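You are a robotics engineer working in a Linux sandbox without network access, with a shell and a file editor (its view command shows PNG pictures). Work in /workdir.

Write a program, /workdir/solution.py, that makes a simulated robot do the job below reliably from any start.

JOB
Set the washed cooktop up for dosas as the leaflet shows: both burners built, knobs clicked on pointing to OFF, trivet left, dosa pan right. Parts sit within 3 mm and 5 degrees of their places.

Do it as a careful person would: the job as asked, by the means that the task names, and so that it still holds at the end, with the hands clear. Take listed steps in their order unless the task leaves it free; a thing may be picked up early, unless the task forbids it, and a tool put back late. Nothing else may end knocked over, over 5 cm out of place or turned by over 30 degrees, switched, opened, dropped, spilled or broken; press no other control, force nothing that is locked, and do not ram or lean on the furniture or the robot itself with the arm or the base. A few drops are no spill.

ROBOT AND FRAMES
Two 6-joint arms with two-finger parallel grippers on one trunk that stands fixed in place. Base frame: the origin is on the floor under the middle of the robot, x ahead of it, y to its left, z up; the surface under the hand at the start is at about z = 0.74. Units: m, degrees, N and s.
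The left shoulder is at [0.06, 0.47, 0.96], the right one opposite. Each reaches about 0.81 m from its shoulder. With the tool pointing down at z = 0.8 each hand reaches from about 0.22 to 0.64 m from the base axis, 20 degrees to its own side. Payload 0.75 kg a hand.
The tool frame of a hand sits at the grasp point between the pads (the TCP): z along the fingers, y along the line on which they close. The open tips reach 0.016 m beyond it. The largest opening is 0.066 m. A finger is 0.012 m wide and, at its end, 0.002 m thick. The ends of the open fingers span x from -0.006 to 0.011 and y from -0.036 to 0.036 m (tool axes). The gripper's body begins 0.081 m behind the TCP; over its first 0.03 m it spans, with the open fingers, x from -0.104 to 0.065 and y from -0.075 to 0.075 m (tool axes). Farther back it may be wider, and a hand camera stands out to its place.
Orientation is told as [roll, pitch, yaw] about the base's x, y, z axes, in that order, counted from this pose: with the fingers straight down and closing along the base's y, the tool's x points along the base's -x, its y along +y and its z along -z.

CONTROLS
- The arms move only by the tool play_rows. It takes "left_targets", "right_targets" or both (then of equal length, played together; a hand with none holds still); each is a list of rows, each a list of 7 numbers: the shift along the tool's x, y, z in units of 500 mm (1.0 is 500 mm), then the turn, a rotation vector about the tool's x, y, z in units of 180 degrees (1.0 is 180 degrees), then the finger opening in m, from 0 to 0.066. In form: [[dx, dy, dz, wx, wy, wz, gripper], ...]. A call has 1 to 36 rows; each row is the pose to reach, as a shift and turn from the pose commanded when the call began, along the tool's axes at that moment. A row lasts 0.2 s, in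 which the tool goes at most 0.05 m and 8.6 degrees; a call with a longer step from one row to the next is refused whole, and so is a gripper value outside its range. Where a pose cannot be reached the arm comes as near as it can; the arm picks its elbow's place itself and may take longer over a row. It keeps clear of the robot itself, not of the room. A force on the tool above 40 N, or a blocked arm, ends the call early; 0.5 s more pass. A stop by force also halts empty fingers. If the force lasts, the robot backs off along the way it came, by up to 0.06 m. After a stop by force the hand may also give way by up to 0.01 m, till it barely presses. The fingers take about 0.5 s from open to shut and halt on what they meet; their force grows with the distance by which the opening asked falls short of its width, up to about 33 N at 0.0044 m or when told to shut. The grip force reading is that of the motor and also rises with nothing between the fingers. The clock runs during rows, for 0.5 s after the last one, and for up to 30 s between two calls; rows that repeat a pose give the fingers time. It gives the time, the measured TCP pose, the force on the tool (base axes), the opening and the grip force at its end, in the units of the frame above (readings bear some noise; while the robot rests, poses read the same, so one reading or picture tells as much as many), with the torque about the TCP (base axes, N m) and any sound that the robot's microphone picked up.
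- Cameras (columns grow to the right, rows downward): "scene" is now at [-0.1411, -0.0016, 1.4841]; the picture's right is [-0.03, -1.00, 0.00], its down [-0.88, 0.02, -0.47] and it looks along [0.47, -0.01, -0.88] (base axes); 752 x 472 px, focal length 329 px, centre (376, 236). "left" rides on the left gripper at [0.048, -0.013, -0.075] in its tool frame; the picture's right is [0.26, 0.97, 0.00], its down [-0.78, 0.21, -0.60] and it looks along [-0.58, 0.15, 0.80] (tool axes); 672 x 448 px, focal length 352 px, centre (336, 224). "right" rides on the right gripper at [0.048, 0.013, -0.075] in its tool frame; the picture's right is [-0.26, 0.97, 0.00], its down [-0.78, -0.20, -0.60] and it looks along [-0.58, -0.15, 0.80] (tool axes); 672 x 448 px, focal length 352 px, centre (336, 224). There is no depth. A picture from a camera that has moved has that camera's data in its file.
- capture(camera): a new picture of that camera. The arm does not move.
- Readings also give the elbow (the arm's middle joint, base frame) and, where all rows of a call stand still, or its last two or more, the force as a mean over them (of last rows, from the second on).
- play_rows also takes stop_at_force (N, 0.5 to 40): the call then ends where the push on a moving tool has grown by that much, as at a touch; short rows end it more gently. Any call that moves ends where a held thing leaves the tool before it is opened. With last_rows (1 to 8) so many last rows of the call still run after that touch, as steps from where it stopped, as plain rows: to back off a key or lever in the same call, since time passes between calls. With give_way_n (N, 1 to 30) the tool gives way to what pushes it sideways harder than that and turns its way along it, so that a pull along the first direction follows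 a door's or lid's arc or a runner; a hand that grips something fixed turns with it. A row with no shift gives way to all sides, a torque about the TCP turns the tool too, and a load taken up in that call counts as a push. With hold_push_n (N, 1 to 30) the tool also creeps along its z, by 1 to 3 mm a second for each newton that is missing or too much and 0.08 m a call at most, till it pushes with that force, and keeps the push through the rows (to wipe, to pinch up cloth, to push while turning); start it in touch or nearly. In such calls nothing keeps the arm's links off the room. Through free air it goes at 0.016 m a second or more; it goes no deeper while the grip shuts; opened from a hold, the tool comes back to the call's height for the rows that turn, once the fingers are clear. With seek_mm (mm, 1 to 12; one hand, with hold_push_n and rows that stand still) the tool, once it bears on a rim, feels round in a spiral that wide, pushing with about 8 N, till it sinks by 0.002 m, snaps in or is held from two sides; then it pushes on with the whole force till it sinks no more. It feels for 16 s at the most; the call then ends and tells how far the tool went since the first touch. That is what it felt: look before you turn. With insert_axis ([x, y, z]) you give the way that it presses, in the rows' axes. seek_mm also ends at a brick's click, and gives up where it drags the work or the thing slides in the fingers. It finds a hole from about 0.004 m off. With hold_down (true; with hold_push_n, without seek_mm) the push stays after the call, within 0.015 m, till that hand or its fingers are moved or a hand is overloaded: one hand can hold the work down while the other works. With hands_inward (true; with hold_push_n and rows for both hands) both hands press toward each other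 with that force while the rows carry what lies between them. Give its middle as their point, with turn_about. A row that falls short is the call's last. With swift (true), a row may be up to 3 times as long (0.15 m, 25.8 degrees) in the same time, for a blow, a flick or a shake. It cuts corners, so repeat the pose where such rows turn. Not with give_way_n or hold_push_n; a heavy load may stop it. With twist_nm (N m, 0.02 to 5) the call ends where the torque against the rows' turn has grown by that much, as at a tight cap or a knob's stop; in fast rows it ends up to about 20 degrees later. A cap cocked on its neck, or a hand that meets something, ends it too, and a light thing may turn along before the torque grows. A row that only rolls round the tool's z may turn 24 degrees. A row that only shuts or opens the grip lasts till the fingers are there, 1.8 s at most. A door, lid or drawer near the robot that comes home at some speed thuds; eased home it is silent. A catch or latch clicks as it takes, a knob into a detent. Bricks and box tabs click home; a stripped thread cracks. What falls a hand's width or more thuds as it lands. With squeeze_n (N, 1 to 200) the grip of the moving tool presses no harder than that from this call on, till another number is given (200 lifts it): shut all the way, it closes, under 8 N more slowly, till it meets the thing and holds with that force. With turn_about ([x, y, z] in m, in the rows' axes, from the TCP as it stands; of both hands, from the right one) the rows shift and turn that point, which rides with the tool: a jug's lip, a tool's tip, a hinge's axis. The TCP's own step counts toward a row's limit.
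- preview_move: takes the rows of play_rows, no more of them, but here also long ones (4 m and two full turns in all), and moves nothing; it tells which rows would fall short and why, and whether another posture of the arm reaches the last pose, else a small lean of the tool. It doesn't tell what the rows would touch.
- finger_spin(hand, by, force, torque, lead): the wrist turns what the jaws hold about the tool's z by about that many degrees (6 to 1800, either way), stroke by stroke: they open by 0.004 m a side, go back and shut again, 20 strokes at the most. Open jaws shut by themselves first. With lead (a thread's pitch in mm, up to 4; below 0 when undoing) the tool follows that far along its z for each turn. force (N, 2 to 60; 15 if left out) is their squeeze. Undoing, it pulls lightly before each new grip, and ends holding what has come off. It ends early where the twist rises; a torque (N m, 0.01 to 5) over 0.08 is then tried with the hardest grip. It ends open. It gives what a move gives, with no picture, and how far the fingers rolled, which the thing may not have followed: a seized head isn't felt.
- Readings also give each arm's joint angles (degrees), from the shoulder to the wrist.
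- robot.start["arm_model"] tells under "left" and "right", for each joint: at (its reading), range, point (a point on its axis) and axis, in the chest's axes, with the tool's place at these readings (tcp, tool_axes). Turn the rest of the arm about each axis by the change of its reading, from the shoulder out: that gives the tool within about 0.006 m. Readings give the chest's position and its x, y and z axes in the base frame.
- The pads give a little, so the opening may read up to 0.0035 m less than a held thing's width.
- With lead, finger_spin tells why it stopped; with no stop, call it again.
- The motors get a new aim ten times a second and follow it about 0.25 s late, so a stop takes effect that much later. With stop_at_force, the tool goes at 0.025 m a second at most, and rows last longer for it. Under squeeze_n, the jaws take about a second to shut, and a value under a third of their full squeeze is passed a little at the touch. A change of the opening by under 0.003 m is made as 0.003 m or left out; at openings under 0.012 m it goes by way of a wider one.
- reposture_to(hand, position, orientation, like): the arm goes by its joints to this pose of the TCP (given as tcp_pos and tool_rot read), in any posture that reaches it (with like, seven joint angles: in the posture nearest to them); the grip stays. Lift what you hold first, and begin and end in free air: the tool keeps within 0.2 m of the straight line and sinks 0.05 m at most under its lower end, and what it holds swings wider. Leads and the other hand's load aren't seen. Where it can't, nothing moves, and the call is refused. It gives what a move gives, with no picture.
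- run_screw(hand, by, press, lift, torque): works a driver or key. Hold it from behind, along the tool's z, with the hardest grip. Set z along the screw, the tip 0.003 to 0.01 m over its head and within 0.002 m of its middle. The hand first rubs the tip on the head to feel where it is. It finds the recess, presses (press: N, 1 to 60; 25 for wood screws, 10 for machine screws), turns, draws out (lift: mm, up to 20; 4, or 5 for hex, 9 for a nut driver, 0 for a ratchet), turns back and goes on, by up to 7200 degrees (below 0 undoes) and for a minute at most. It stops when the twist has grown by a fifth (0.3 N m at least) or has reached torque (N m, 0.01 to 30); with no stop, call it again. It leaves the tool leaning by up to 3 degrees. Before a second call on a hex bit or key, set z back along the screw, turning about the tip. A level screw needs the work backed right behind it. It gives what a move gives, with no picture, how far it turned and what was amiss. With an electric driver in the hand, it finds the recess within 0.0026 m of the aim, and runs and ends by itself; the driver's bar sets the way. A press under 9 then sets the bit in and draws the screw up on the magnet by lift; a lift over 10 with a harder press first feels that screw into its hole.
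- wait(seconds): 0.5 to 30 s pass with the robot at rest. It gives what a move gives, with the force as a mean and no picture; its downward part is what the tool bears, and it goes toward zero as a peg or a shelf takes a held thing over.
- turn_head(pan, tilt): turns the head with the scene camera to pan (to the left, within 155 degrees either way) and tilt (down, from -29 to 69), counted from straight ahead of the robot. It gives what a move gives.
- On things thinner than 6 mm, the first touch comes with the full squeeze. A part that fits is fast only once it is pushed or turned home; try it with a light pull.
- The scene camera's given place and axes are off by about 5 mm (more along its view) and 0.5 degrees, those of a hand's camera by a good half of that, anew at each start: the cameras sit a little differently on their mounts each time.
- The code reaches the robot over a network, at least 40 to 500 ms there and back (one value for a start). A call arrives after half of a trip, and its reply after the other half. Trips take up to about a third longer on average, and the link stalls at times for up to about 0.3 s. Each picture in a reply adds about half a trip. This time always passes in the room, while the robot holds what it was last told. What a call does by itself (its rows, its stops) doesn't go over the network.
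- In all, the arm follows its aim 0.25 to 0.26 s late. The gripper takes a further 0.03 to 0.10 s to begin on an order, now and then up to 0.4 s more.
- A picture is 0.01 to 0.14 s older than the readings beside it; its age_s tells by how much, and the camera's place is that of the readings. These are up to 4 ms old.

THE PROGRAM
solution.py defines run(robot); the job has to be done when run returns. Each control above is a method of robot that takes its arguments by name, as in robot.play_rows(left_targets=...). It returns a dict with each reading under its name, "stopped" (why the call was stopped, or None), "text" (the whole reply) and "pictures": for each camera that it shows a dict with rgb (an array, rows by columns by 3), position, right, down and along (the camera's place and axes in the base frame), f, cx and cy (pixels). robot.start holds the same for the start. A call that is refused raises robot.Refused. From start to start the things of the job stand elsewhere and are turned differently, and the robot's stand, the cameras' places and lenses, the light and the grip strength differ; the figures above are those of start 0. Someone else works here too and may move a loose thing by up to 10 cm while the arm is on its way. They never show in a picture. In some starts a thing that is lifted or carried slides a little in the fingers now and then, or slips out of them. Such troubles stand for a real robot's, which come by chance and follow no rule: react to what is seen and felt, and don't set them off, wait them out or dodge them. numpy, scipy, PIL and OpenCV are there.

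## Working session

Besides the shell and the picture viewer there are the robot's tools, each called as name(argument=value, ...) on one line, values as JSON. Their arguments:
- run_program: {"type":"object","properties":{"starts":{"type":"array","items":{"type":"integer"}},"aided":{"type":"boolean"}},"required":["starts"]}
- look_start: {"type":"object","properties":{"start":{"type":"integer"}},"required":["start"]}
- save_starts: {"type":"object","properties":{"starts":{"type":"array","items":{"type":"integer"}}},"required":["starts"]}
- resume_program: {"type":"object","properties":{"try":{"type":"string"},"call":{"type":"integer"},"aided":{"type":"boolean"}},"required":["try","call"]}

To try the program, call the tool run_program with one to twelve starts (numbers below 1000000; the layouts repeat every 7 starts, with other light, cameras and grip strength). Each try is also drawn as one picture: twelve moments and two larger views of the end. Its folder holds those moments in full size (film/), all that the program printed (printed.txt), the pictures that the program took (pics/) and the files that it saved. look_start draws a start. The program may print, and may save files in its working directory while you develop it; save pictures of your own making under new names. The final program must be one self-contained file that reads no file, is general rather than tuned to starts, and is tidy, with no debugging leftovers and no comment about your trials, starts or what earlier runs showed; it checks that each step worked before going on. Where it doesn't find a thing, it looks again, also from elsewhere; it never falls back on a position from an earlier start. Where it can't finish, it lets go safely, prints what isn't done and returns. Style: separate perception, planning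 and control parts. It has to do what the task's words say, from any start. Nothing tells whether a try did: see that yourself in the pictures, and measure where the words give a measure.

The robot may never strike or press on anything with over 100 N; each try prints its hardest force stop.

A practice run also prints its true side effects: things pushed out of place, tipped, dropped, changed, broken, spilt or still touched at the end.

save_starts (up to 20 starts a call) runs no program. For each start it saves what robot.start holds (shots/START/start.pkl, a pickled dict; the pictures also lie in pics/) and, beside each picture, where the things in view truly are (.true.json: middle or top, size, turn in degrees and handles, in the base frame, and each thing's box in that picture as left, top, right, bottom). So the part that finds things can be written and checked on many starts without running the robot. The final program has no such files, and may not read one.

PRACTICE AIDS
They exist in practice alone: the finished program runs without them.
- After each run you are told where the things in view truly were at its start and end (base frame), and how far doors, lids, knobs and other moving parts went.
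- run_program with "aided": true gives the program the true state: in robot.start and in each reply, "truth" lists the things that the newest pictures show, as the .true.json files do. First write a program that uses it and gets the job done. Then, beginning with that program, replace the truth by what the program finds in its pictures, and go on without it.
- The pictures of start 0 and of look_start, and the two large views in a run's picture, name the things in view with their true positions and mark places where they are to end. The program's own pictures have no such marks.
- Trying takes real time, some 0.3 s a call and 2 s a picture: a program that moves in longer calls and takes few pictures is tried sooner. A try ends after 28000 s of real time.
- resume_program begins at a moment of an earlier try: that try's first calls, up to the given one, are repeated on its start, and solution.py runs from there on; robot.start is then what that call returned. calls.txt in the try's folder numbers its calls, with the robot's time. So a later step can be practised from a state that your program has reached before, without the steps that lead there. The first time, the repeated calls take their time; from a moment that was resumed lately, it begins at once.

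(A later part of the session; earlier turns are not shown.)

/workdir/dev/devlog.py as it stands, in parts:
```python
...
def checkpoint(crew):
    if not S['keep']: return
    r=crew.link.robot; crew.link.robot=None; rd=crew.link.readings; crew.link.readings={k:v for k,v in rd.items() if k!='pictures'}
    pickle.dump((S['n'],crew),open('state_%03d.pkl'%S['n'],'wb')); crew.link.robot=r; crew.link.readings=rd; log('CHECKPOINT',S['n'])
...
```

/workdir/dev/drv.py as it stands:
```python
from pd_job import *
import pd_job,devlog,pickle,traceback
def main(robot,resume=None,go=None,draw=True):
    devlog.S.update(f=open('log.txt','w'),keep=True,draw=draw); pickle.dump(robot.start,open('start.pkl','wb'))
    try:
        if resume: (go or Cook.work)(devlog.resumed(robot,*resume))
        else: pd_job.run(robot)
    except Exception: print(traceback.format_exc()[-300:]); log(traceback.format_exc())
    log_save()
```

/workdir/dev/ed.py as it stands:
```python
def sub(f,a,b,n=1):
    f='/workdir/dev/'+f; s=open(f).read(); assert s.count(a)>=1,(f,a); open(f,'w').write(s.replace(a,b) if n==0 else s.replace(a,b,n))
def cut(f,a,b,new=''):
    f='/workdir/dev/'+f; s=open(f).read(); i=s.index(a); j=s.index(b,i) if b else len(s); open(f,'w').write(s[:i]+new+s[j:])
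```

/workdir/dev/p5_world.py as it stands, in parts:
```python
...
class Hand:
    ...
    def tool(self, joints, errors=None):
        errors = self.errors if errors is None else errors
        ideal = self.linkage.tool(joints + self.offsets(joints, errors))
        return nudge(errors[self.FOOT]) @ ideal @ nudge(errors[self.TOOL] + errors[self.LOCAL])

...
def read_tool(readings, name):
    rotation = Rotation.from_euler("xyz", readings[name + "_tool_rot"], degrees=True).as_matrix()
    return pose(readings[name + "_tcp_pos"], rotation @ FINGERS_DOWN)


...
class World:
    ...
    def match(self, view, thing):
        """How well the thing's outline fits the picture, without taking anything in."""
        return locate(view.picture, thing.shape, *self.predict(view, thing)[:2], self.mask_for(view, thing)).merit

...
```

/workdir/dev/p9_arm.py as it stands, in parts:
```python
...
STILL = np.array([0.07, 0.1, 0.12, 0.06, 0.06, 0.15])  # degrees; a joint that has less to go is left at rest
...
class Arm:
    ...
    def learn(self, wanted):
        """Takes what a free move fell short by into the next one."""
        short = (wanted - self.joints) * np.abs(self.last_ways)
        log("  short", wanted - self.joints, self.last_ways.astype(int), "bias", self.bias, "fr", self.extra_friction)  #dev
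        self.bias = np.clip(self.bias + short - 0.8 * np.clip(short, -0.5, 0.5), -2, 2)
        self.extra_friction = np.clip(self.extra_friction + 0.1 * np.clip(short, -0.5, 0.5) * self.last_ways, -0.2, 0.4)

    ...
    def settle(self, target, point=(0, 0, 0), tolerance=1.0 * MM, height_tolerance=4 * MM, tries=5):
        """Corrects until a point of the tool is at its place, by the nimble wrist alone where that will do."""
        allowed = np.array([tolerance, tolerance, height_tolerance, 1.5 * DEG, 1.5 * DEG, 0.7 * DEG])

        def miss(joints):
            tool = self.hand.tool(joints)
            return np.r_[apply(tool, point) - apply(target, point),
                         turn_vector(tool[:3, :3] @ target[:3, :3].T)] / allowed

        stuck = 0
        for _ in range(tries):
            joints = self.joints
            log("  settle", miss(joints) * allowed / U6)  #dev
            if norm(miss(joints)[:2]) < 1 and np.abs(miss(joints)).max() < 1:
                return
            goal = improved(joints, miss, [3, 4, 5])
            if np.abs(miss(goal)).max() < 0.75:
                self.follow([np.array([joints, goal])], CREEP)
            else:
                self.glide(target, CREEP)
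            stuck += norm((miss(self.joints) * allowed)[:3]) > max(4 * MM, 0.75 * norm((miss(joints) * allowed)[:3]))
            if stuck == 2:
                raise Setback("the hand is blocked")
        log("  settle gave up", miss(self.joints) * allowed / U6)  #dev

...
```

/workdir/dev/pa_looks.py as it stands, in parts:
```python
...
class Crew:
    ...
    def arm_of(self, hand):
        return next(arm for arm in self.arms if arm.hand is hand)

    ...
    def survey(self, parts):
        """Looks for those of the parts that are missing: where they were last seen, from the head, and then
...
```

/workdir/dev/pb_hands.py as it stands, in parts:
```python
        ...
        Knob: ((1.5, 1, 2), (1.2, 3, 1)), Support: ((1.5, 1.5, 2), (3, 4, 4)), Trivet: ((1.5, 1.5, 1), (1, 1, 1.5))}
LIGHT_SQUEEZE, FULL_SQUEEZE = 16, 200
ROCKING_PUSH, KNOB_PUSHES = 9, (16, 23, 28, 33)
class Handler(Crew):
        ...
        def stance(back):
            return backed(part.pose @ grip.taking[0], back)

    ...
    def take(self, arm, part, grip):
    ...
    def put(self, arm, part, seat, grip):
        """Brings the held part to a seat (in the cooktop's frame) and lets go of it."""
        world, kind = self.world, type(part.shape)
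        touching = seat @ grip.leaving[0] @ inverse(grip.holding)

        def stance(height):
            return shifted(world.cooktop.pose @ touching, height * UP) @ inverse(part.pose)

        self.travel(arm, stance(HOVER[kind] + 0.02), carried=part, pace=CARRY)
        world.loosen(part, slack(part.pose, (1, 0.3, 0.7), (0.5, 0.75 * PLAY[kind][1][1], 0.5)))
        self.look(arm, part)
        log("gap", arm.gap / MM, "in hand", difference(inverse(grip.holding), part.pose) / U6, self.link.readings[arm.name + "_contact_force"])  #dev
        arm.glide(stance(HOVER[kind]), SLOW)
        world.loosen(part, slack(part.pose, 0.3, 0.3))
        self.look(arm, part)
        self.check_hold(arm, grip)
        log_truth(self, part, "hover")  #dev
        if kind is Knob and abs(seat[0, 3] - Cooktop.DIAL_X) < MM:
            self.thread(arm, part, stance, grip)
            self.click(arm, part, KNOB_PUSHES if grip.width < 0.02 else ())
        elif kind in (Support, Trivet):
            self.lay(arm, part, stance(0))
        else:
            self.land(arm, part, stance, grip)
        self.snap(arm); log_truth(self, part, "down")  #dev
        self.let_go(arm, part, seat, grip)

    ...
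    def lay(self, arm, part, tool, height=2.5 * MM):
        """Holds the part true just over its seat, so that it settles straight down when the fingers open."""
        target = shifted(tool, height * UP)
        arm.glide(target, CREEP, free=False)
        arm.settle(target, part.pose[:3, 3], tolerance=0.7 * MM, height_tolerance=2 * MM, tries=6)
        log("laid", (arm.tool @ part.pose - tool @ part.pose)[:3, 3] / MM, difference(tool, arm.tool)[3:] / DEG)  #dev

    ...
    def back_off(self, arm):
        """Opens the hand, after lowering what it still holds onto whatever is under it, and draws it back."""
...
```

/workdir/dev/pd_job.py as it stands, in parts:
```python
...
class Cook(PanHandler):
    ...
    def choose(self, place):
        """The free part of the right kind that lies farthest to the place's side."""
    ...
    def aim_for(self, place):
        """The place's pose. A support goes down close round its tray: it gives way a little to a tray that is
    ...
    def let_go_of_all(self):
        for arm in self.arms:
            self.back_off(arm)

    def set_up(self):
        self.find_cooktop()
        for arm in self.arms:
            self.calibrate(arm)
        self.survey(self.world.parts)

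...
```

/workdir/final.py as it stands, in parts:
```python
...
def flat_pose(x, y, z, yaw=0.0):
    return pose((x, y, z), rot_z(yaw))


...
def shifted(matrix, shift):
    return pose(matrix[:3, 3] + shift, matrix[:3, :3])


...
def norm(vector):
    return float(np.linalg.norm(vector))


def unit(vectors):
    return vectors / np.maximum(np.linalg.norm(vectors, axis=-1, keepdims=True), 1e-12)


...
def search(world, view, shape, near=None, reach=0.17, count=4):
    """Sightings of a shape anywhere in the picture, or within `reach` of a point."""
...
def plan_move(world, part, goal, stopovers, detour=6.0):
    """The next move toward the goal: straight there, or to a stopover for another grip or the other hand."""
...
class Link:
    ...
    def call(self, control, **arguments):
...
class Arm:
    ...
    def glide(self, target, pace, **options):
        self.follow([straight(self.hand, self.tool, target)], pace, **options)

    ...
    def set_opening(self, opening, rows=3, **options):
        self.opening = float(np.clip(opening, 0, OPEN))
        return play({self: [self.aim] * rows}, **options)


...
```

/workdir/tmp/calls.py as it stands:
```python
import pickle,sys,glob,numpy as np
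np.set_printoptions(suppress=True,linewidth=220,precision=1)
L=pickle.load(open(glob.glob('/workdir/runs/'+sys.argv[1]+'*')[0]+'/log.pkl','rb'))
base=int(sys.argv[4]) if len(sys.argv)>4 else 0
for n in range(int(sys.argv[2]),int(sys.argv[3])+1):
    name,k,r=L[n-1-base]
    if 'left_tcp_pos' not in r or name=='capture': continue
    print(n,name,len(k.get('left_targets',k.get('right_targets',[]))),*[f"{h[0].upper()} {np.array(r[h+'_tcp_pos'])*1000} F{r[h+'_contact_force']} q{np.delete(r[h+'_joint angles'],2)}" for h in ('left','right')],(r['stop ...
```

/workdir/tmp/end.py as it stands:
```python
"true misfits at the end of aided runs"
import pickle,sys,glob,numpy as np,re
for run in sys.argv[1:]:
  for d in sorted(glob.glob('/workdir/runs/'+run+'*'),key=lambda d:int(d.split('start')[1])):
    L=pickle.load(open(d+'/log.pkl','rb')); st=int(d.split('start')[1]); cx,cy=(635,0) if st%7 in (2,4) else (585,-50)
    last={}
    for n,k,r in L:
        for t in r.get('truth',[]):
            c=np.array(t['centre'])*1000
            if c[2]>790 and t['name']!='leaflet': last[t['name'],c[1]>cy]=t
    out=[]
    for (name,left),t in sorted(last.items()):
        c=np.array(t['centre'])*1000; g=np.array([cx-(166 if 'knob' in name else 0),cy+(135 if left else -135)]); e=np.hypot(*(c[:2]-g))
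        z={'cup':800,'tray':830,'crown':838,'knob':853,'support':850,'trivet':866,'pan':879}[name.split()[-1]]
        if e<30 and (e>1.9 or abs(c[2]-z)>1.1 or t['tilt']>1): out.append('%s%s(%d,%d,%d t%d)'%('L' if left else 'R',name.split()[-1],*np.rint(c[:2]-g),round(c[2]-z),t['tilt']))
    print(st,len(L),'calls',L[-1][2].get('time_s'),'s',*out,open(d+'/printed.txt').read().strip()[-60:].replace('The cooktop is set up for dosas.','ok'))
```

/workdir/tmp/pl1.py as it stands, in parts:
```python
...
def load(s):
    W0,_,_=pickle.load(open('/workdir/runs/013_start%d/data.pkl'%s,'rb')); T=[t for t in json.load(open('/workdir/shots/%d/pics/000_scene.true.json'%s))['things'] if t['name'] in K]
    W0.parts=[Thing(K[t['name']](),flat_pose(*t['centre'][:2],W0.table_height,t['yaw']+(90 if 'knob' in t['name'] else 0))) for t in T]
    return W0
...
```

```bash
cd /workdir; python3 tmp/end.py 066; dev/ls_ 066; python3 tmp/bias.py 066
```

```text
20 537 calls 1496.0 s Lsupport(0,-2,0 t0) ok
21 504 calls 1208.7 s Rpan(2,0,0 t0) ok
30 468 calls 1148.2 s Lsupport(2,-1,0 t0) ok
31 498 calls 1244.2 s Rpan(0,2,0 t0) ok
32 478 calls 1160.0 s Ltray(2,0,0 t0) Lsupport(0,-1,2 t1) Ltrivet(2,-1,1 t1) ok
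33 532 calls 1231.2 s Lsupport(2,-1,0 t0) ok
35 456 calls 1171.1 s Ltrivet(2,0,0 t0) ok
36 545 calls 1447.0 s Lsupport(2,0,2 t1) ok
== 066_start20: 15 moves: left tray x4; left support x2; right dosa pan x2; 
== 066_start21: 16 moves: left tray x3; right tray x4; 
[262 665s] WIDER knob 0
== 066_start30: 16 moves: left tray x4; right tray x3; 
[41 123s] WIDER burner cup 0
== 066_start31: 17 moves: left tray x3; right knob  x2; 
[133 363s] STOP play_rows stopped in row 9 (right hand): the held thing left the tool; the commanded pose is now the mea
[134 364s] SETBACK in put stopped in row 9 (right hand): the held thing left the tool; the commanded pose is now the mea
[135 365s] SETBACK stopped in row 9 (right hand): the held thing left the tool; the commanded pose is now the measured o
[135 365s] MISSING drip tray [ 295.38 -516.5   859.35]
[152 404s] STOP play_rows stopped in row 7 (right hand): the held thing left the tool; the commanded pose is now the mea
[153 404s] SETBACK in put stopped in row 7 (right hand): the held thing left the tool; the commanded pose is now the mea
[154 406s] SETBACK stopped in row 7 (right hand): the held thing left the tool; the commanded pose is now the measured o
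[154 406s] MISSING drip tray [ 301.33 -550.87  834.2 ]
== 066_start32: 16 moves: left tray x5; left support x3; 
== 066_start33: 16 moves: right tray x4; right support x2; right dosa pan x2; 
== 066_start35: 16 moves: left tray x3; right tray x3; 
[82 230s] MISSING drip tray [300.27 221.65 741.68]
[82 230s] SETBACK the drip tray is not where it was
== 066_start36: 17 moves: left tray x3; right tray x3; right knob  x2; right dosa pan x2; 
[222 631s] SETBACK in put the hand is blocked 12.3
[314 841s] SETBACK the hand is blocked
[415 1106s] SETBACK the hand is blocked
('burner crown', 'left', False) 8 tilt 26.0 | est bias along,aside,z [-0.5 -0.4 -1.9] sd [ 0.6  0.3  0.6] | release [-0.1 -0.1] sd [ 0.3  0.2] | final [ 0.1 -0.1] sd [ 0.4  0.4]
('burner crown', 'right', False) 8 tilt 23.0 | est bias along,aside,z [-0.2  0.2 -1.6] sd [ 0.3  0.2  0.5] | release [-0.2 -0.1] sd [ 0.4  0.1] | final [ 0.2 -0.1] sd [ 0.6  0.5]
('burner cup', 'left', False) 8 tilt 26.0 | est bias along,aside,z [-0.4 -0.  -1.2] sd [ 0.4  0.4  0.3] | release [-0.3 -0.2] sd [ 0.4  0.3] | final [ 0.2  0.1] sd [ 0.3  0.3]
('burner cup', 'right', False) 8 tilt 18.0 | est bias along,aside,z [ 0.   0.3 -1. ] sd [ 0.5  0.4  0.5] | release [-0.3  0.2] sd [ 0.4  0.2] | final [ 0.1 -0.1] sd [ 0.3  0.2]
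('drip tray', 'left', False) 8 tilt 34.0 | est bias along,aside,z [-6.1  0.7 -5.3] sd [ 1.3  1.4  2.4] | release [ 0.9 -0.1] sd [ 0.9  2.6] | final [ 1.1 -0.5] sd [ 2.1  2. ]
('drip tray', 'right', False) 8 tilt 28.0 | est bias along,aside,z [-4.5  1.7 -4.4] sd [ 1.7  2.1  2.5] | release [ 1.   0.9] sd [ 0.9  1.9] | final [ 0.2 -0.1] sd [ 2.1  1.6]
('knob', 'left', False) 8 tilt 5.0 | est bias along,aside,z [-0.  -0.1 -1.4] sd [ 0.4  0.9  0.5] | release [ 0.  0.] sd [ 0.  0.] | final [-0.2 -0.2] sd [ 0.  0.]
('knob', 'right', False) 8 tilt 6.0 | est bias along,aside,z [ 0.5 -0.2 -1.7] sd [ 1.2  1.1  0.5] | release [-0.1 -0.1] sd [ 0.2  0.3] | final [-0.2  0.2] sd [ 0.  0.]
('knob', 'right', True) 2 tilt 0.0 | est bias along,aside,z [ 0.1 -0.1 -2.4] sd [ 0.4  0.3  0.1] | release [ 0.  0.] sd [ 0.  0.] | final [-0.2  0.2] sd [ 0.  0.]
('pan support', 'left', False) 8 tilt 27.0 | est bias along,aside,z [-1.8 -0.3 -0.4] sd [ 0.6  0.5  0.7] | release [-0.1  0.1] sd [ 0.2  0.3] | final [ 1.8  0.5] sd [ 0.7  0.4]
('pan support', 'left', True) 3 tilt 30.0 | est bias along,aside,z [-1.1 -0.   0.2] sd [ 0.3  0.5  1. ] | release [ 0.  0.] sd [ 0.  0.] | final [ 0.7 -1.1] sd [ 0.3  0.4]
('pan support', 'right', False) 8 tilt 8.0 | est bias along,aside,z [-0.7 -0.7 -0.7] sd [ 0.6  0.7  0.2] | release [-0.1  0.1] sd [ 0.3  0.2] | final [ 0.4  0.7] sd [ 0.6  0.8]
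('pan support', 'right', True) 1 tilt 0.0 | est bias along,aside,z [-0.   0.9 -1.3] sd [ 0.  0.  0.] | release [-0.9  0.5] sd [ 0.  0.] | final [-0.9  0.5] sd [ 0.  0.]
('trivet', 'left', False) 8 tilt 24.0 | est bias along,aside,z [-0.6 -0.1 -0.6] sd [ 0.4  0.4  0.4] | release [ 0.3  0. ] sd [ 0.4  0.4] | final [ 1.   0.7] sd [ 0.6  0.5]
```

```bash
cd /workdir; for s in 32 36; do grep -h "=====\|MISFIT\|TRUTH left\|laid" runs/066_start$s/log.txt | awk '/support/{f=1} /dosa/{f=0} f' | cut -c1-190; echo; done; grep -h -B12 "SETBACK.*blocked" runs/066_start36/log.txt | grep -v "fit " | cut -c1-200
```

```text
[241 584s] ===== right pan support left  tilt 12 12 w 53.5 cost 9.48 goal [-148.    0.    0.] -15
[258 625s] laid [-0.59  0.1   1.01] [ 0.04  0.12 -0.08]
[261 630s] ===== right pan support right  tilt 30 30 w 53.5 cost 2.51 goal [  -0.13 -135.16    1.  ] -45
[280 672s] laid [-0.67  0.06  2.68] [ 0.04  0.3  -0.01]
[285 684s] MISFIT right pan support [ 0.28 -0.    0.53] lean 0.102 yaw -0.447
[285 684s] TRUTH left Support [ 635. -135.  850.] z [835. 866.] yaw -135 tilt 0 | est-true [-1.21  1.76  2.71] dyaw -0.251 lean 0.121
[285 684s] MISFIT right drip tray [-0.43 -0.91  1.1 ] lean 0.1 yaw 0
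[285 684s] TRUTH left Tray [ 634. -136.  830.] z [823. 837.] yaw -18 tilt 0 | est-true [-0.89  1.65  2.98] dyaw 0 lean 0.0518
[285 684s] ===== left pan support left  tilt 30 30 w 53.5 cost 2.47 goal [  0.01 134.82   1.  ] -135
[302 727s] laid [-0.5   0.02  3.88] [-0.16 -0.08 -0.13]
[307 739s] MISFIT left pan support [ 0.43 -2.15  0.08] lean 0.161 yaw 0.247
[307 739s] TRUTH left Support [637. 134. 850.] z [835. 866.] yaw 135 tilt 0 | est-true [-2.98  2.16  2.32] dyaw 0.52 lean 0.215
[307 739s] MISFIT left drip tray [-0.05  0.19 -0.3 ] lean 0.43 yaw 0
[307 739s] TRUTH left Tray [635. 134. 830.] z [823. 837.] yaw 59 tilt 0 | est-true [-2.8   3.39  1.65] dyaw 0 lean 0.448
[307 739s] ===== left pan support left adjust tilt 30 30 w 53.5 cost 2.18 goal [ -0.02 135.06   1.  ] -135
[319 763s] laid [ 0.07 -0.51  2.35] [-0.06 -0.03 -0.19]
[324 775s] MISFIT left pan support [-0.15 -0.54  1.29] lean 0.597 yaw -0.0417
[324 775s] TRUTH left Support [635. 134. 852.] z [835. 869.] yaw 135 tilt 1 | est-true [-2.65  2.86  1.51] dyaw 0.23 lean 0.543
[324 775s] MISFIT left drip tray [ 2.72 -0.02  0.02] lean 0.527 yaw 0
[324 775s] TRUTH left Tray [637. 135. 830.] z [823. 838.] yaw 59 tilt 0 | est-true [-2.16  2.66  1.94] dyaw 0 lean 0.551
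[324 775s] ===== left pan support left adjust tilt 30 30 w 53.5 cost 2.13 goal [ -0.81 135.01   1.  ] -135
[342 811s] laid [ 1.41 -0.57  4.02] [-0.04 -0.31 -0.07]
[347 823s] MISFIT left pan support [-0.31 -0.42  0.1 ] lean 0.547 yaw -0.352
[347 823s] TRUTH left Support [635. 134. 852.] z [835. 869.] yaw 135 tilt 1 | est-true [-2.97  3.04  0.37] dyaw -0.0683 lean 0.493
[347 823s] MISFIT left drip tray [2.2  0.26 0.04] lean 0.522 yaw 0
[347 823s] TRUTH left Tray [637. 135. 830.] z [823. 838.] yaw 59 tilt 0 | est-true [-2.72  2.87  2.  ] dyaw 0 lean 0.542
[347 823s] ===== left trivet right  tilt 24 24 w 17 cost 10.4 goal [-148.    0.    0.] -150
[362 867s] laid [0.12 0.3  3.16] [-0.05  0.17 -0.05]
[365 872s] ===== left trivet left  tilt 24 24 w 17 cost 2.71 goal [  0.  135.   28.3] -90
[381 912s] laid [ 0.44 -0.45  1.88] [ 0.06 -0.02 -0.11]
[386 922s] MISFIT left trivet [0.7  1.7  1.36] lean 0.372 yaw -0.246
[386 922s] TRUTH left Trivet [637. 134. 867.] z [862. 873.] yaw -90 tilt 1 | est-true [-3.21  3.    2.92] dyaw 0.0287 lean 0.346

[286 765s] ===== right pan support left  tilt 18 18 w 53.5 cost 7.88 goal [-148.    0.    0.] 75
[304 814s] laid [-0.28 -0.37  1.92] [-0.12  0.12 -0.15]
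[307 819s] ===== right pan support right  tilt 0 0 w 53.5 cost 0.656 goal [  -0.29 -135.12    1.  ] 135
[315 844s] ===== right pan support right  tilt 0 0 w 53.5 cost 0.656 goal [  -0.29 -135.12    1.  ] 135
[329 875s] laid [ 0.14 -0.09  2.85] [-0.42 -0.2   0.01]
[335 891s] MISFIT right pan support [0.67 1.1  0.45] lean 0.111 yaw -0.433
[335 891s] TRUTH left Support [ 585. -184.  850.] z [835. 866.] yaw 45 tilt 0 | est-true [-4.   -2.14  2.88] dyaw -0.773 lean 0.164
[335 891s] MISFIT right drip tray [-1.22 -1.38  0.02] lean 0.149 yaw 0
[335 891s] TRUTH left Tray [ 584. -186.  830.] z [823. 837.] yaw 59 tilt 0 | est-true [-3.95 -2.7   2.16] dyaw 0 lean 0.166
[335 891s] ===== left pan support left  tilt 24 24 w 53.5 cost 2.36 goal [ -0.18 135.11   1.  ] -135
[355 947s] laid [-0.14  0.25  2.47] [ 0.55 -0.31 -0.3 ]
[360 959s] MISFIT left pan support [ 1.25 -1.14  1.08] lean 0.767 yaw 0.00883
[360 959s] TRUTH left Support [587.  85. 852.] z [835. 869.] yaw 135 tilt 1 | est-true [-2.59 -1.81  1.66] dyaw -0.265 lean 0.831
[360 959s] MISFIT left drip tray [-0.62  1.27 -0.49] lean 0.503 yaw 0
[360 959s] TRUTH left Tray [584.  85. 830.] z [823. 838.] yaw -71 tilt 0 | est-true [-1.95 -0.54  1.81] dyaw 0 lean 0.573
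[360 959s] ===== left trivet right  tilt 8 8 w 17 cost 10.1 goal [-148.    0.    0.] -120
[379 1011s] laid [0.26 0.43 3.68] [ 0.08 -0.12 -0.14]
[382 1016s] ===== left trivet left  tilt 24 24 w 17 cost 1.65 goal [ -0.  135.   28.3] -90
[400 1064s] laid [-0.23  0.38  2.02] [ 0.31 -0.14 -0.03]
[406 1081s] MISFIT left trivet [-0.13  0.42  0.86] lean 0.22 yaw 0.207
[406 1081s] TRUTH left Trivet [586.  85. 867.] z [862. 872.] yaw -90 tilt 1 | est-true [-2.89 -1.65  2.86] dyaw -0.0581 lean 0.272

[217 619s] INHAND hover true [ 4.02  0.13 18.67] est [ 4.63 -0.04 18.48]
[217 619s] TRUTH hover Knob [420.  84. 871.] z [855. 888.] yaw 0 tilt 0 | est-true [-2.33 -1.66  2.96] dyaw -0.245 lean 0.173
[217 619s]   settle [ 0.45 -0.88  1.55 -0.19 -0.09  0.11]
[218 622s]   short [ 0.02 -0.03  0.34 -0.07 -0.08 -0.09] [ 0  0  0 -1  1  0] bias [ 0.01  0.13 -0.53  0.17  0.17 -0.06] fr [-0.05  0.04  0.   -0.04 -0.15 -0.04]
[218 622s]   settle [ 0.85 -1.08  3.05 -0.19 -0.09  0.12]
[219 624s]   short [ 0.03  0.11  0.25 -0.13  0.33 -0.05] [ 0  0  1 -1 -1  0] bias [ 0.01  0.13 -0.53  0.16  0.16 -0.06] fr [-0.05  0.04  0.   -0.03 -0.16 -0.04]
[219 624s]   settle [ 1.81 -2.24  2.34 -0.6  -0.38  0.11]
[220 627s]   short [-0.01 -0.07  0.1  -0.21  0.25 -0.19] [0 0 0 0 1 0] bias [ 0.01  0.13 -0.47  0.13  0.22 -0.06] fr [-0.05  0.04  0.03 -0.02 -0.19 -0.04]
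[220 627s]   settle [ 0.28 -1.7   2.24 -0.39  0.01  0.22]
[221 629s]   short [ 0.    0.05  0.33 -0.02 -0.12  0.18] [ 0  0  0 -1  1 -1] bias [ 0.01  0.13 -0.47  0.13  0.27 -0.06] fr [-0.05  0.04  0.03 -0.02 -0.16 -0.04]
[221 629s]   settle [ 0.85 -0.95  4.35 -0.18 -0.09 -0.17]
[222 631s]   short [ 0.03  0.12  0.65 -0.06 -0.57  0.01] [ 0  0  1 -1 -1  1] bias [ 0.01  0.13 -0.47  0.13  0.25 -0.03] fr [-0.05  0.04  0.03 -0.02 -0.18 -0.06]
[222 631s] SETBACK in put the hand is blocked 12.3
--
[305 814s] TRUTH down Support [436. -50. 852.] z [836. 868.] yaw -15 tilt 0 | est-true [-2.14 -1.83  1.52] dyaw -0.226 lean 0.257
[307 819s]   short [-0.17  0.23 -0.14  0.04  0.08  0.07] [-1 -1 -1 -1  1  0] bias [-0.01 -0.24  0.25  0.03  0.06 -0.12] fr [-0.    0.01 -0.08 -0.   -0.16 -0.05]
[307 819s] ===== right pan support right  tilt 0 0 w 53.5 cost 0.656 goal [  -0.29 -135.12    1.  ] 135
[308 826s]   short [ 0.24  0.22 -0.16  0.01  0.16  0.22] [-1 -1  1 -1  1 -1] bias [-0.04 -0.19  0.22  0.04  0.07 -0.12] fr [ 0.02 -0.01 -0.06 -0.01 -0.15 -0.05]
[309 831s]   short [-0.07 -0.09  1.2   0.06 -1.06 -0.19] [ 1  1 -1  1  1 -1] bias [-0.    0.01 -0.02 -0.05  0.06  0.06] fr [-0.02 -0.01 -0.11 -0.13 -0.    0.02]
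[311 835s]   short [-0.05 -0.46 -0.06  0.01  0.47 -0.3 ] [ 0  1  1  1 -1  1] bias [-0.02 -0.    0.79 -0.04 -0.6   0.02] fr [-0.02 -0.02 -0.16 -0.12 -0.05  0.04]
[312 835s]   settle [ 0.01  1.22 -4.26 -0.06 -0.06 -0.25]
[313 838s]   short [-0.13 -0.03 -0.77  0.17  0.82 -0.02] [-1 -1  0  1  1 -1] bias [-0.02 -0.1   0.78 -0.04 -0.51 -0.04] fr [-0.02 -0.07 -0.16 -0.12 -0.1   0.01]
[313 838s]   settle [-0.76 -0.1  -4.26 -0.08 -0.15  0.14]
[314 841s]   short [-0.08 -0.03 -1.2   0.04  0.18  0.06] [-1  0 -1  1  1  0] bias [-0.04 -0.1   0.78 -0.   -0.09 -0.05] fr [-0.01 -0.06 -0.16 -0.1  -0.05  0.01]
[314 841s] SETBACK the hand is blocked
--
[408 1092s]   short [ 0.09  0.36 -1.35  0.02  0.56  0.59] [-1  1 -1  1  1 -1] bias [ 0.03  0.11  0.16  0.15 -0.08 -0.14] fr [-0.    0.02 -0.04 -0.02 -0.02  0.05]
[410 1096s]   short [ 0.22 -0.05 -0.11 -0.06  0.49  0.42] [ 1  1  1  1 -1 -1] bias [ 0.05  0.18 -0.78  0.15  0.08  0.04] fr [-0.01  0.06  0.01 -0.02  0.03  0.  ]
[411 1096s]   settle [ 0.37 -2.4  -1.94 -0.32 -0.42 -0.2 ]
[412 1098s]   short [-0.02  0.02  0.47  0.09  0.17 -0.05] [0 0 0 1 1 0] bias [ 0.09  0.17 -0.81  0.14  0.17  0.13] fr [ 0.01  0.05  0.   -0.02 -0.02 -0.04]
[412 1098s]   settle [ 2.31 -1.77  1.67  0.07 -0.79 -0.12]
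[413 1101s]   short [ 0.    0.06  0.64  0.29 -0.07 -0.17] [ 0  0  0 -1  1  1] bias [ 0.09  0.17 -0.81  0.16  0.21  0.13] fr [ 0.01  0.05  0.   -0.02 -0.   -0.04]
[413 1101s]   settle [ 2.02 -2.58  4.64  0.03 -0.34  0.11]
[414 1104s]   short [ 0.04 -0.01  0.6   0.07  0.02  0.17] [ 1  0  1  0 -1 -1] bias [ 0.09  0.17 -0.81  0.21  0.19  0.09] fr [ 0.01  0.05  0.   -0.04 -0.01 -0.06]
[414 1104s]   settle [ 2.49 -2.04  2.02 -0.4  -0.6   0.11]
[415 1106s]   short [ 0.   -0.09  0.69  0.28 -0.26 -0.09] [ 0  0  0 -1  1  1] bias [ 0.1   0.17 -0.6   0.21  0.2   0.13] fr [ 0.02  0.05  0.05 -0.04 -0.01 -0.07]
[415 1106s] SETBACK the hand is blocked
```

```bash
cd /workdir; cat > tmp/bias2.py <<'E'
import sys; sys.path.insert(0,'/workdir/dev')
from pd_job import *
import re,glob,pickle
np.set_printoptions(suppress=True,linewidth=220,precision=1,sign=' ')
R={}
for run in sys.argv[1:]:
  for d in sorted(glob.glob('/workdir/runs/'+run+'*')):
    cur=None; L=pickle.load(open(d+'/log.pkl','rb'))
    for l in open(d+'/log.txt'):
        if '=====' in l:
            w=l.split('===== ')[1]; m=re.match(r'(left|right) (.*?) (left|right) (adjust)? ?tilt (\S+) (\S+).*goal \[(.*?)\]',w); cur=dict(side=m[1],kind=m[2],hand=m[3],adj=bool(m[4]),tilt=float(m[6]),stop='-148' in w,goal=np.array(m[7].split(),float))
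        m=re.search(r'\[(\d+) .*laid \[(.*?)\]',l)
        if m and cur: cur['n']=int(m[1]); cur['laid']=np.array(m[2].split(),float)
        m=re.search(r'TRUTH (hover|down|left) \w+ \[(.*?)\].*est-true \[(.*?)\]',l)
        if m and cur: cur[m[1]]=(np.array(m[2].split(),float),np.array(m[3].split(),float))
        if m and cur and m[1]=='left' and 'n' in cur and not cur['stop'] and not cur['adj']:
            st=int(d.split('start')[1]); cx,cy=(635,0) if st%7 in (2,4) else (585,-50)
            g=np.array([cx,cy])+cur['goal'][:2]; rd=[x[2] for x in L[:cur['n']] if 'left_tcp_pos' in x[2]][-1]; T=read_tool(rd,cur['hand'])
            err=cur['down'][0][:2]-g-cur['laid'][:2]; fin=cur['left'][0][:2]-g-cur['laid'][:2]; rad=unit(np.r_[g/1000-T[:2,3],0])[:2]; xh=unit(np.r_[T[:2,0],0])[:2]
            R.setdefault(cur['kind'],[]).append((st,cur['side'],cur['hand'],err,fin,T[:2,2],xh,rad)); cur=None
for k,v in R.items():
    for idx,name in ((3,'down'),(4,'final')):
        A=np.vstack([np.c_[x[5],x[6],x[7],np.eye(2)] for x in v]); b=np.concatenate([x[idx] for x in v]); 
        for cols in ([0],[0,1,2],[0,1,2,3,4]):
            s=np.linalg.lstsq(A[:,cols],b,rcond=None)[0]; print(k,len(v),name,'coef z,x,rad,X,Y',s,'res %.2f of %.2f'%((b-A[:,cols]@s).std(),np.sqrt((b**2).mean())))
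    if '-v' in sys.argv:
        for x in v: print(*x)
E
python3 tmp/bias2.py 063 064 066; python3 tmp/bias2.py 066
```

```text
pan support 42 down coef z,x,rad,X,Y [ 3.3] res 0.79 of 1.22
pan support 42 down coef z,x,rad,X,Y [ 1.6 -0.8  0.6] res 0.67 of 1.22
pan support 42 down coef z,x,rad,X,Y [-0.2 -1.2  0.2  0.6 -0.1] res 0.66 of 1.22
pan support 42 final coef z,x,rad,X,Y [ 3.2] res 0.83 of 1.23
pan support 42 final coef z,x,rad,X,Y [ 1.4 -0.8  0.7] res 0.71 of 1.23
pan support 42 final coef z,x,rad,X,Y [ 0.1 -1.1  0.4  0.4 -0. ] res 0.71 of 1.23
trivet 21 down coef z,x,rad,X,Y [ 2.3] res 0.93 of 1.15
trivet 21 down coef z,x,rad,X,Y [ 2.2 -0.3  0.5] res 0.88 of 1.15
trivet 21 down coef z,x,rad,X,Y [ 4.9 -0.  -6.2  0.5 -6.5] res 0.86 of 1.15
trivet 21 final coef z,x,rad,X,Y [ 2.7] res 0.94 of 1.25
trivet 21 final coef z,x,rad,X,Y [ 2.6 -0.3  0.5] res 0.89 of 1.25
trivet 21 final coef z,x,rad,X,Y [ 4.1  0.  -6.   1.  -6.4] res 0.87 of 1.25
pan support 16 down coef z,x,rad,X,Y [ 3.5] res 0.69 of 1.20
pan support 16 down coef z,x,rad,X,Y [ 1.8 -0.8  0.7] res 0.50 of 1.20
pan support 16 down coef z,x,rad,X,Y [-2.2 -1.7 -0.   1.1 -0.2] res 0.47 of 1.20
pan support 16 final coef z,x,rad,X,Y [ 3.2] res 0.71 of 1.15
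pan support 16 final coef z,x,rad,X,Y [ 1.5 -0.8  0.7] res 0.54 of 1.15
pan support 16 final coef z,x,rad,X,Y [-3.1 -1.9 -0.3  1.4 -0.1] res 0.51 of 1.15
trivet 8 down coef z,x,rad,X,Y [ 2.4] res 0.34 of 0.76
trivet 8 down coef z,x,rad,X,Y [ 2.4 -0.1  0.2] res 0.32 of 0.76
trivet 8 down coef z,x,rad,X,Y [ 1.7 -0.2  3.5 -0.5  3.2] res 0.31 of 0.76
trivet 8 final coef z,x,rad,X,Y [ 2.9] res 0.43 of 0.95
trivet 8 final coef z,x,rad,X,Y [ 2.7  0.1  0.3] res 0.39 of 0.95
trivet 8 final coef z,x,rad,X,Y [-3.7 -0.   0.2  2.6 -0.1] res 0.37 of 0.95
```

```bash
cd /workdir/dev; python3 - <<'E'
from ed import *
sub('pb_hands.py','''            self.lay(arm, part, stance(0))
''','''            sight = stance(0)[:3, :3] @ (part.pose - arm.hand.mount)[:3, 3]
            self.lay(arm, part, shifted(stance(0), -DEPTH_ERROR * sight * [1, 1, 0]))
''')
sub('pb_hands.py','''LIGHT_SQUEEZE, FULL''','''DEPTH_ERROR = 0.014  # a support or trivet in the hand is this much farther from the camera than it seems
LIGHT_SQUEEZE, FULL''')
sub('p9_arm.py','''        """Takes what a free move fell short by into the next one."""
        short = (wanted - self.joints) * np.abs(self.last_ways)
''','''        """Takes what a free move fell short by, or a resting joint drifted by, into the next one."""
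        short = wanted - self.joints
        short -= (self.last_ways == 0) * np.clip(short, -STILL, STILL)
''')
sub('p9_arm.py','''        self.bias = np.clip(self.bias + short - 0.8 * np.clip(short, -0.5, 0.5), -2, 2)
''','''        self.bias = np.clip(self.bias + short - 0.8 * np.clip(short, -0.5, 0.5) * np.abs(self.last_ways), -2, 2)
''')
E
cd ..; grep -h "short" runs/066_start*/log.txt | python3 -c "
import sys,re,numpy as np
np.set_printoptions(precision=2,suppress=True)
S=[];W=[]
for l in sys.stdin:
    m=re.search(r'short \[(.*?)\] \[(.*?)\]',l)
    if m: S.append(np.array(m[1].split(),float)); W.append(np.array(m[2].split(),float))
S=np.array(S);W=np.array(W)
for j in range(6):
    r=W[:,j]==0; print(j,'rest n',r.sum(),'pct',np.percentile(abs(S[r,j]),[50,90,97,100]),'moving',np.percentile(abs(S[~r,j]),[50,90,97,100]))
"; python3 tmp/calls.py 066_start36 308 314 | cut -c1-250; python3 tmp/calls.py 066_start36 407 410 | cut -c1-250
```

```text
0 rest n 496 pct [0.02 0.06 0.08 0.42] moving [0.08 0.24 0.35 0.66]
1 rest n 306 pct [0.03 0.1  0.14 0.7 ] moving [0.14 0.37 0.52 1.48]
2 rest n 287 pct [0.07 0.3  0.57 1.03] moving [0.2  0.57 0.85 1.77]
3 rest n 207 pct [0.08 0.22 0.3  0.56] moving [0.12 0.33 0.52 1.44]
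4 rest n 41 pct [0.15 0.42 0.58 0.75] moving [0.17 0.43 0.59 1.32]
5 rest n 294 pct [0.08 0.21 0.27 0.55] moving [0.15 0.41 0.6  1.34]
308 play_rows 27 L [ 279.7  518.7 1078. ] F[0.6, 1.0, 0.9] q[-13.8 -24.9 111.    1.5  94.5 -13.3] R [ 284.9 -523.1 1079.4] F[-0.2, 0.2, -0.3] q[-12.4 -25.1 110.9  -1.   92.8  -8.3] 
309 play_rows 24 L [ 279.6  518.5 1078. ] F[0.3, 0.9, 0.3] q[-13.7 -24.9 111.    1.5  94.5 -13.3] R [366.8 -24.1 989.3] F[-5.4, -7.5, -2.3] q[ 55.8  40.   42.9  -0.8  95.6 -14.9] 
311 play_rows 11 L [ 279.6  518.4 1078. ] F[0.4, 0.2, 0.1] q[-13.7 -24.9 111.    1.5  94.5 -13.3] R [366.3 -22.6 900.4] F[2.8, 4.7, 0.6] q[ 55.9  40.9  58.2  -0.7  79.6 -14.5] 
313 play_rows 8 L [ 279.6  518.3 1077.9] F[0.4, 0.8, 0.4] q[-13.7 -24.9 111.    1.5  94.5 -13.3] R [365.5 -23.9 900.4] F[6.0, 10.9, 0.1] q[ 55.9  40.5  58.9  -0.8  79.3 -14.9] 
314 play_rows 8 L [ 279.5  518.2 1077.9] F[1.1, 2.0, 0.3] q[-13.7 -25.  111.1   1.5  94.5 -13.3] R [363.2 -27.3 898.1] F[-3.9, -6.1, -3.0] q[ 55.8  40.5  59.4  -0.7  79.8 -14.9] 
407 play_rows 24 L [ 281.3  517.6 1078.5] F[1.5, -0.2, 0.5] q[-13.3 -24.5 110.6   1.4  94.8 -13.1] R [ 284.9 -523.6 1081.4] F[-0.2, 0.0, -0.4] q[-12.4 -24.9 110.4  -1.1  93.3  -8.8] 
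408 play_rows 19 L [ 281.   517.6 1078.8] F[-0.9, -1.2, -1.8] q[-13.4 -24.5 110.5   1.4  94.9 -13.1] R [ 554.3 -654.7  836.8] F[-6.9, 5.7, 0.6] q[-35.4  52.9  59.9  43.   85.5 -24.2] 
410 play_rows 10 L [ 281.   517.7 1078.8] F[0.8, -1.4, 0.4] q[-13.4 -24.5 110.5   1.4  94.9 -13.1] R [ 575.6 -603.1  783.7] F[3.2, -1.7, -1.6] q[-29.6  55.9  65.   45.9  75.2 -26.4] 
```

```bash
cd /workdir; sed -i 's/if stuck == 2:/if stuck == 3:/' dev/p9_arm.py; awk -F'[][ ]' '$2>=120 && $2<=185' runs/066_start31/log.txt | grep -v "short\|settle\|sighting" | cut -c1-200; grep -h "gap" runs/066_start3[0-6]/log.txt | grep -v "in hand\|rim\|ear\|moved" | awk '$4>38 && $4<48 {printf "%s/%s ", $4,$5}'
```

```text
[122 336s]   fit right drip tray  OK sup 0.426 len 338 sur 0.549 [-0.21  0.14 -0.32 -0.15  0.06  0.  ] sd [0.18 0.09 0.37 0.23 0.29 0.18]
[124 339s]   fit right drip tray  OK sup 0.547 len 237 sur 1.17 [ 0.1  -0.43 -0.29 -0.2  -0.07 -0.01] sd [0.21 0.07 0.2  0.18 0.22 0.18]
[125 341s] TRUTH before Tray [ 287. -525.  747.] z [740. 754.] yaw -97 tilt 0 | est-true [-0.53 -0.7   0.26] dyaw 0 lean 0.137
[126 344s] at grip [ 0.51 -0.26 -0.33  0.1   0.03 -0.01] dz 0.331
[128 349s] rock from [ 0.67 -0.65 -0.14 -0.09 -0.07 -0.11] 40.9
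[129 355s] rocked [ 0.75 -0.06 -0.33 -0.17 -0.28  0.01] 41.4
[130 356s] gap 41.2 30.2
[130 356s] aside [ 0.  0. 12.]
[132 359s]   fit right drip tray held OK sup 0.72 len 130 sur 2.6 [-4.33 -0.2   3.    0.2   0.21  3.05] sd [0.53 0.21 0.6  0.5  0.35 1.24]
[132 359s] gap 41.2 in hand [-4.56 -0.12  3.1   0.18  0.17  3.22] [1.4, 0.7, -3.1]
[132 359s] INHAND lifted true [  6.74  63.27 -16.55] est [  7.19  63.31 -17.8 ]
[132 359s] TRUTH lifted Tray [ 283. -520.  794.] z [775. 813.] yaw -94 tilt 6 | est-true [-1.08 -0.27  1.39] dyaw 0 lean 5.6
[133 363s] STOP play_rows stopped in row 9 (right hand): the held thing left the tool; the commanded pose is now the measured one
[134 364s] SETBACK in put stopped in row 9 (right hand): the held thing left the tool; the commanded pose is now the measured one 0
[135 365s] SETBACK stopped in row 9 (right hand): the held thing left the tool; the commanded pose is now the measured one
[135 365s] MISSING drip tray [ 295.38 -516.5   859.35]
[139 372s]   fit right cooktop  BAD sup 0 len 0 sur 0 [0. 0. 0. 0. 0. 0.] sd [1.53 1.28 2.09 0.21 0.21 0.17]
[139 372s]   fit right drip tray  OK sup 0.502 len 529 sur 1.69 [-0.12 -0.05 -1.81 -0.02  0.6   0.  ] sd [0.1  0.11 0.27 0.34 0.34 0.18]
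[139 372s] found drip tray [ 292.96 -554.66  739.15] 0.00312 1.7
[139 372s] ===== right drip tray right  tilt 0 25.3 w 43 cost 1.56 goal [   0.  -135.   -10.9] 50
[141 377s]   fit right drip tray  OK sup 0.489 len 336 sur 1.81 [-0.7   0.56  1.06  0.1  -0.02  0.04] sd [0.15 0.08 0.29 0.21 0.31 0.18]
[143 380s]   fit right drip tray  OK sup 0.552 len 244 sur 1.69 [-0.08 -0.84 -0.27 -0.14 -0.26 -0.01] sd [0.22 0.11 0.17 0.18 0.24 0.18]
[144 382s] TRUTH before Tray [ 292. -553.  747.] z [740. 755.] yaw -96 tilt 0 | est-true [ 0.4  -2.19 -0.48] dyaw 0 lean 0.289
[145 385s] at grip [-0.25  0.6  -0.72 -0.01 -0.25  0.22] dz 0.717
[147 390s] rock from [-0.37 -0.68 -0.41  0.08 -0.15  0.12] 41.2
[148 396s] rocked [-0.46 -1.36 -0.84 -0.1  -0.13  0.43] 43.2
[149 398s] gap 43 30.4
[149 398s] aside [ 0.  0. 12.]
[151 401s]   fit right drip tray held OK sup 0.736 len 138 sur 0.645 [-0.41  0.32  0.85  0.34  0.77  0.3 ] sd [0.46 0.41 0.55 0.56 0.21 1.25]
[151 401s] gap 43 in hand [-0.41  0.31  0.85  0.34  0.77  0.3 ] [1.1, -1.5, 0.1]
[151 401s] INHAND lifted true [  1.97  62.95 -14.82] est [  3.06  63.55 -15.51]
[151 401s] TRUTH lifted Tray [ 296. -551.  794.] z [775. 812.] yaw -98 tilt 6 | est-true [-0.53 -1.18 -0.09] dyaw 0 lean 6.15
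[152 404s] STOP play_rows stopped in row 7 (right hand): the held thing left the tool; the commanded pose is now the measured one
[153 404s] SETBACK in put stopped in row 7 (right hand): the held thing left the tool; the commanded pose is now the measured one 0
[154 406s] SETBACK stopped in row 7 (right hand): the held thing left the tool; the commanded pose is now the measured one
[154 406s] MISSING drip tray [ 301.33 -550.87  834.2 ]
[158 413s]   fit right cooktop  BAD sup 0 len 0 sur 0 [0. 0. 0. 0. 0. 0.] sd [1.6  1.25 2.04 0.2  0.2  0.17]
[158 413s]   fit right drip tray  OK sup 0.474 len 549 sur 1.55 [-0.1  -0.05 -2.02 -0.17  0.39  0.  ] sd [0.1  0.11 0.24 0.36 0.36 0.18]
[158 413s] found drip tray [ 282.13 -576.56  739.01] -0.000107 1.6
[158 413s] ===== right drip tray right  tilt 0 25.3 w 43 cost 1.56 goal [  -0.  -135.   -10.9] 50
[160 418s]   fit right drip tray  OK sup 0.491 len 333 sur 2.01 [-0.44  0.82  1.13  0.21 -0.08  0.02] sd [0.15 0.08 0.29 0.21 0.32 0.18]
[162 421s]   fit right drip tray  OK sup 0.552 len 242 sur 1.44 [-0.47 -0.51 -0.09 -0.19 -0.18  0.01] sd [0.22 0.1  0.18 0.18 0.23 0.18]
[164 426s] TRUTH before Tray [ 282. -575.  747.] z [740. 754.] yaw -102 tilt 0 | est-true [-0.43 -1.74 -0.45] dyaw 0 lean 0.252
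[165 429s] at grip [-0.39  0.01 -0.45  0.06  0.08  0.03] dz 0.451
[167 434s] rock from [-0.52 -0.17 -0.25  0.06  0.08  0.03] 41.4
[168 440s] rocked [-0.82 -0.72 -0.81 -0.05 -0.07  0.13] 42.5
[169 441s] gap 42.5 30.4
[169 441s] aside [ 5.  0. 12.]
[171 444s]   fit right drip tray held OK sup 0.739 len 154 sur 1.87 [ 2.51 -0.01  1.77  0.14  1.53 -1.85] sd [0.23 0.2  0.49 0.42 0.16 1.2 ]
[171 444s] gap 42.5 in hand [ 2.51 -0.01  1.74  0.14  1.53 -1.85] [3.0, -1.4, -0.9]
[171 444s] INHAND lifted true [  0.87  63.99 -15.74] est [  0.04  63.5  -16.43]
[171 444s] TRUTH lifted Tray [ 293. -572.  793.] z [773. 813.] yaw -105 tilt 7 | est-true [ 0.35 -2.05  0.38] dyaw 0 lean 6.78
[173 452s]   fit right cooktop  BAD sup 0.0281 len 24 sur 0.216 [-0.02  0.11  0.01  0.02  0.    0.01] sd [0.76 0.5  0.8  0.17 0.18 0.17]
[173 452s]   fit right drip tray held OK sup 0.619 len 146 sur 1.19 [-0.46  0.47  0.87  0.15  0.13  0.16] sd [0.24 0.2  0.51 0.41 0.17 1.27]
[173 452s] gap 42.5 in hand [ 2.09  0.45  2.61  0.3   1.66 -1.69] [-1.6, -0.1, -1.7]
[175 455s]   fit right cooktop  BAD sup 0.0569 len 49 sur 0.301 [ 0.18 -0.07  0.02 -0.01 -0.02 -0.  ] sd [0.59 0.35 0.65 0.16 0.17 0.17]
[175 455s]   fit right drip tray held OK sup 0.694 len 147 sur 0.271 [ 0.07 -0.04 -0.08 -0.07  0.07 -0.03] sd [0.23 0.19 0.43 0.34 0.15 1.29]
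[175 455s] INHAND hover true [  2.1   61.91 -16.24] est [  0.44  63.61 -17.28]
[175 455s] TRUTH hover Tray [ 576. -184.  868.] z [834. 903.] yaw -50 tilt 15 | est-true [-0.79  0.7   0.34] dyaw 0 lean 14.8
[177 461s] down [0.07 0.34 0.95] [ 0.19 -0.13 -0.01] [-4.3, -1.7, 0.1]
[179 463s] INHAND down true [ -2.37  61.26 -18.73] est [  0.44  63.61 -17.28]
[179 463s] TRUTH down Tray [ 583. -186.  840.] z [822. 858.] yaw -53 tilt 6 | est-true [-3.06 -2.09 -3.37] dyaw 0 lean 15.1
[183 475s]   fit right cooktop  OK sup 0.54 len 150 sur 1.52 [-0.38 -0.28 -0.82 -0.06  0.09 -0.05] sd [0.28 0.22 0.36 0.11 0.09 0.08]
[183 475s]   fit right burner cup  OK sup 0.859 len 178 sur 1.97 [ 0.34  0.59  0.39 -0.    0.01  0.04] sd [0.13 0.15 0.24 0.12 0.11 0.11]
[183 475s]   fit right drip tray  OK sup 0.547 len 627 sur 1.26 [-1.35 -0.18  0.75 -0.02 -0.16  0.  ] sd [0.09 0.08 0.12 0.29 0.28 0.11]
[183 475s] MISFIT right drip tray [-0.72 -1.15  0.63] lean 0.148 yaw 0
[183 475s] TRUTH left Tray [ 584. -187.  830.] z [823. 837.] yaw -52 tilt 0 | est-true [-1.51  0.79  1.28] dyaw 0 lean 0.141
[183 475s] CHECKPOINT 183
[183 475s] ===== left burner crown left  tilt 25 25 w 56.8 cost 3.48 goal [  0. 135.  -4.] 120
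43/32.3 42.6/32.1 41.9/30.6 41.2/30.2 43/30.4 42.5/30.4 40.1/31.2 42.6/31.8 42.4/31.3 42.3/25.2 42.8/24.9 40.9/25 40.8/25.4 41.7/25.3 42.1/27.3 41.7/27.9 42.8/27.7 
```

```bash
cd /workdir; cat > solution.py <<'E'
import sys; sys.path.insert(0,'/workdir/dev')
from drv import *
def go(robot):
    c=Cook(robot); c.set_up(); rng=np.random.default_rng(int(abs(robot.start['left_tcp_pos'][0])*1e4))
    for rep in range(2):
      for place in c.places:
        if place.kind not in (Cup,Knob,Crown): continue
        try:
            part=place.part=c.choose(place); goal=c.aim_for(place)
            stop=[c.world.cooktop.pose @ flat_pose(c.STOPOVER_X, 0, 0, yaw) for yaw in range(0, part.shape.period or 1, 30)]
            m=plan_move(c.world,part,goal,stop); arm=c.arm_of(m.hand); c.take(arm,part,m.grip)
            h=rng.uniform(0.01,0.09); arm.glide(shifted(arm.tool,h*UP),CARRY); p=(arm.tool@part.pose)[:3,3]
            arm.set_opening(arm.gap+0.008); c.back_off(arm); r=c.link.call('wait',seconds=2); r=c.link.call('capture',camera=arm.name)
            t=min([t for t in r['truth'] if t['name']==NAMES[type(part.shape).__name__]],key=lambda t:norm(p-t['centre']))
            print(place.name,'from',int((p[2]-0.74)*1000),'moved',np.round((t['centre']-p)[:2]*1000),'z',t['centre'][2],'tilt',t['tilt'])
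            checkpoint(c); c.survey([part])
        except (Setback,Impasse,AttributeError) as e: print(place.name,e); c.let_go_of_all()
def run(robot):
    pd_job.run=go; main(robot,draw=False)
E
```

```text
(no output)
```

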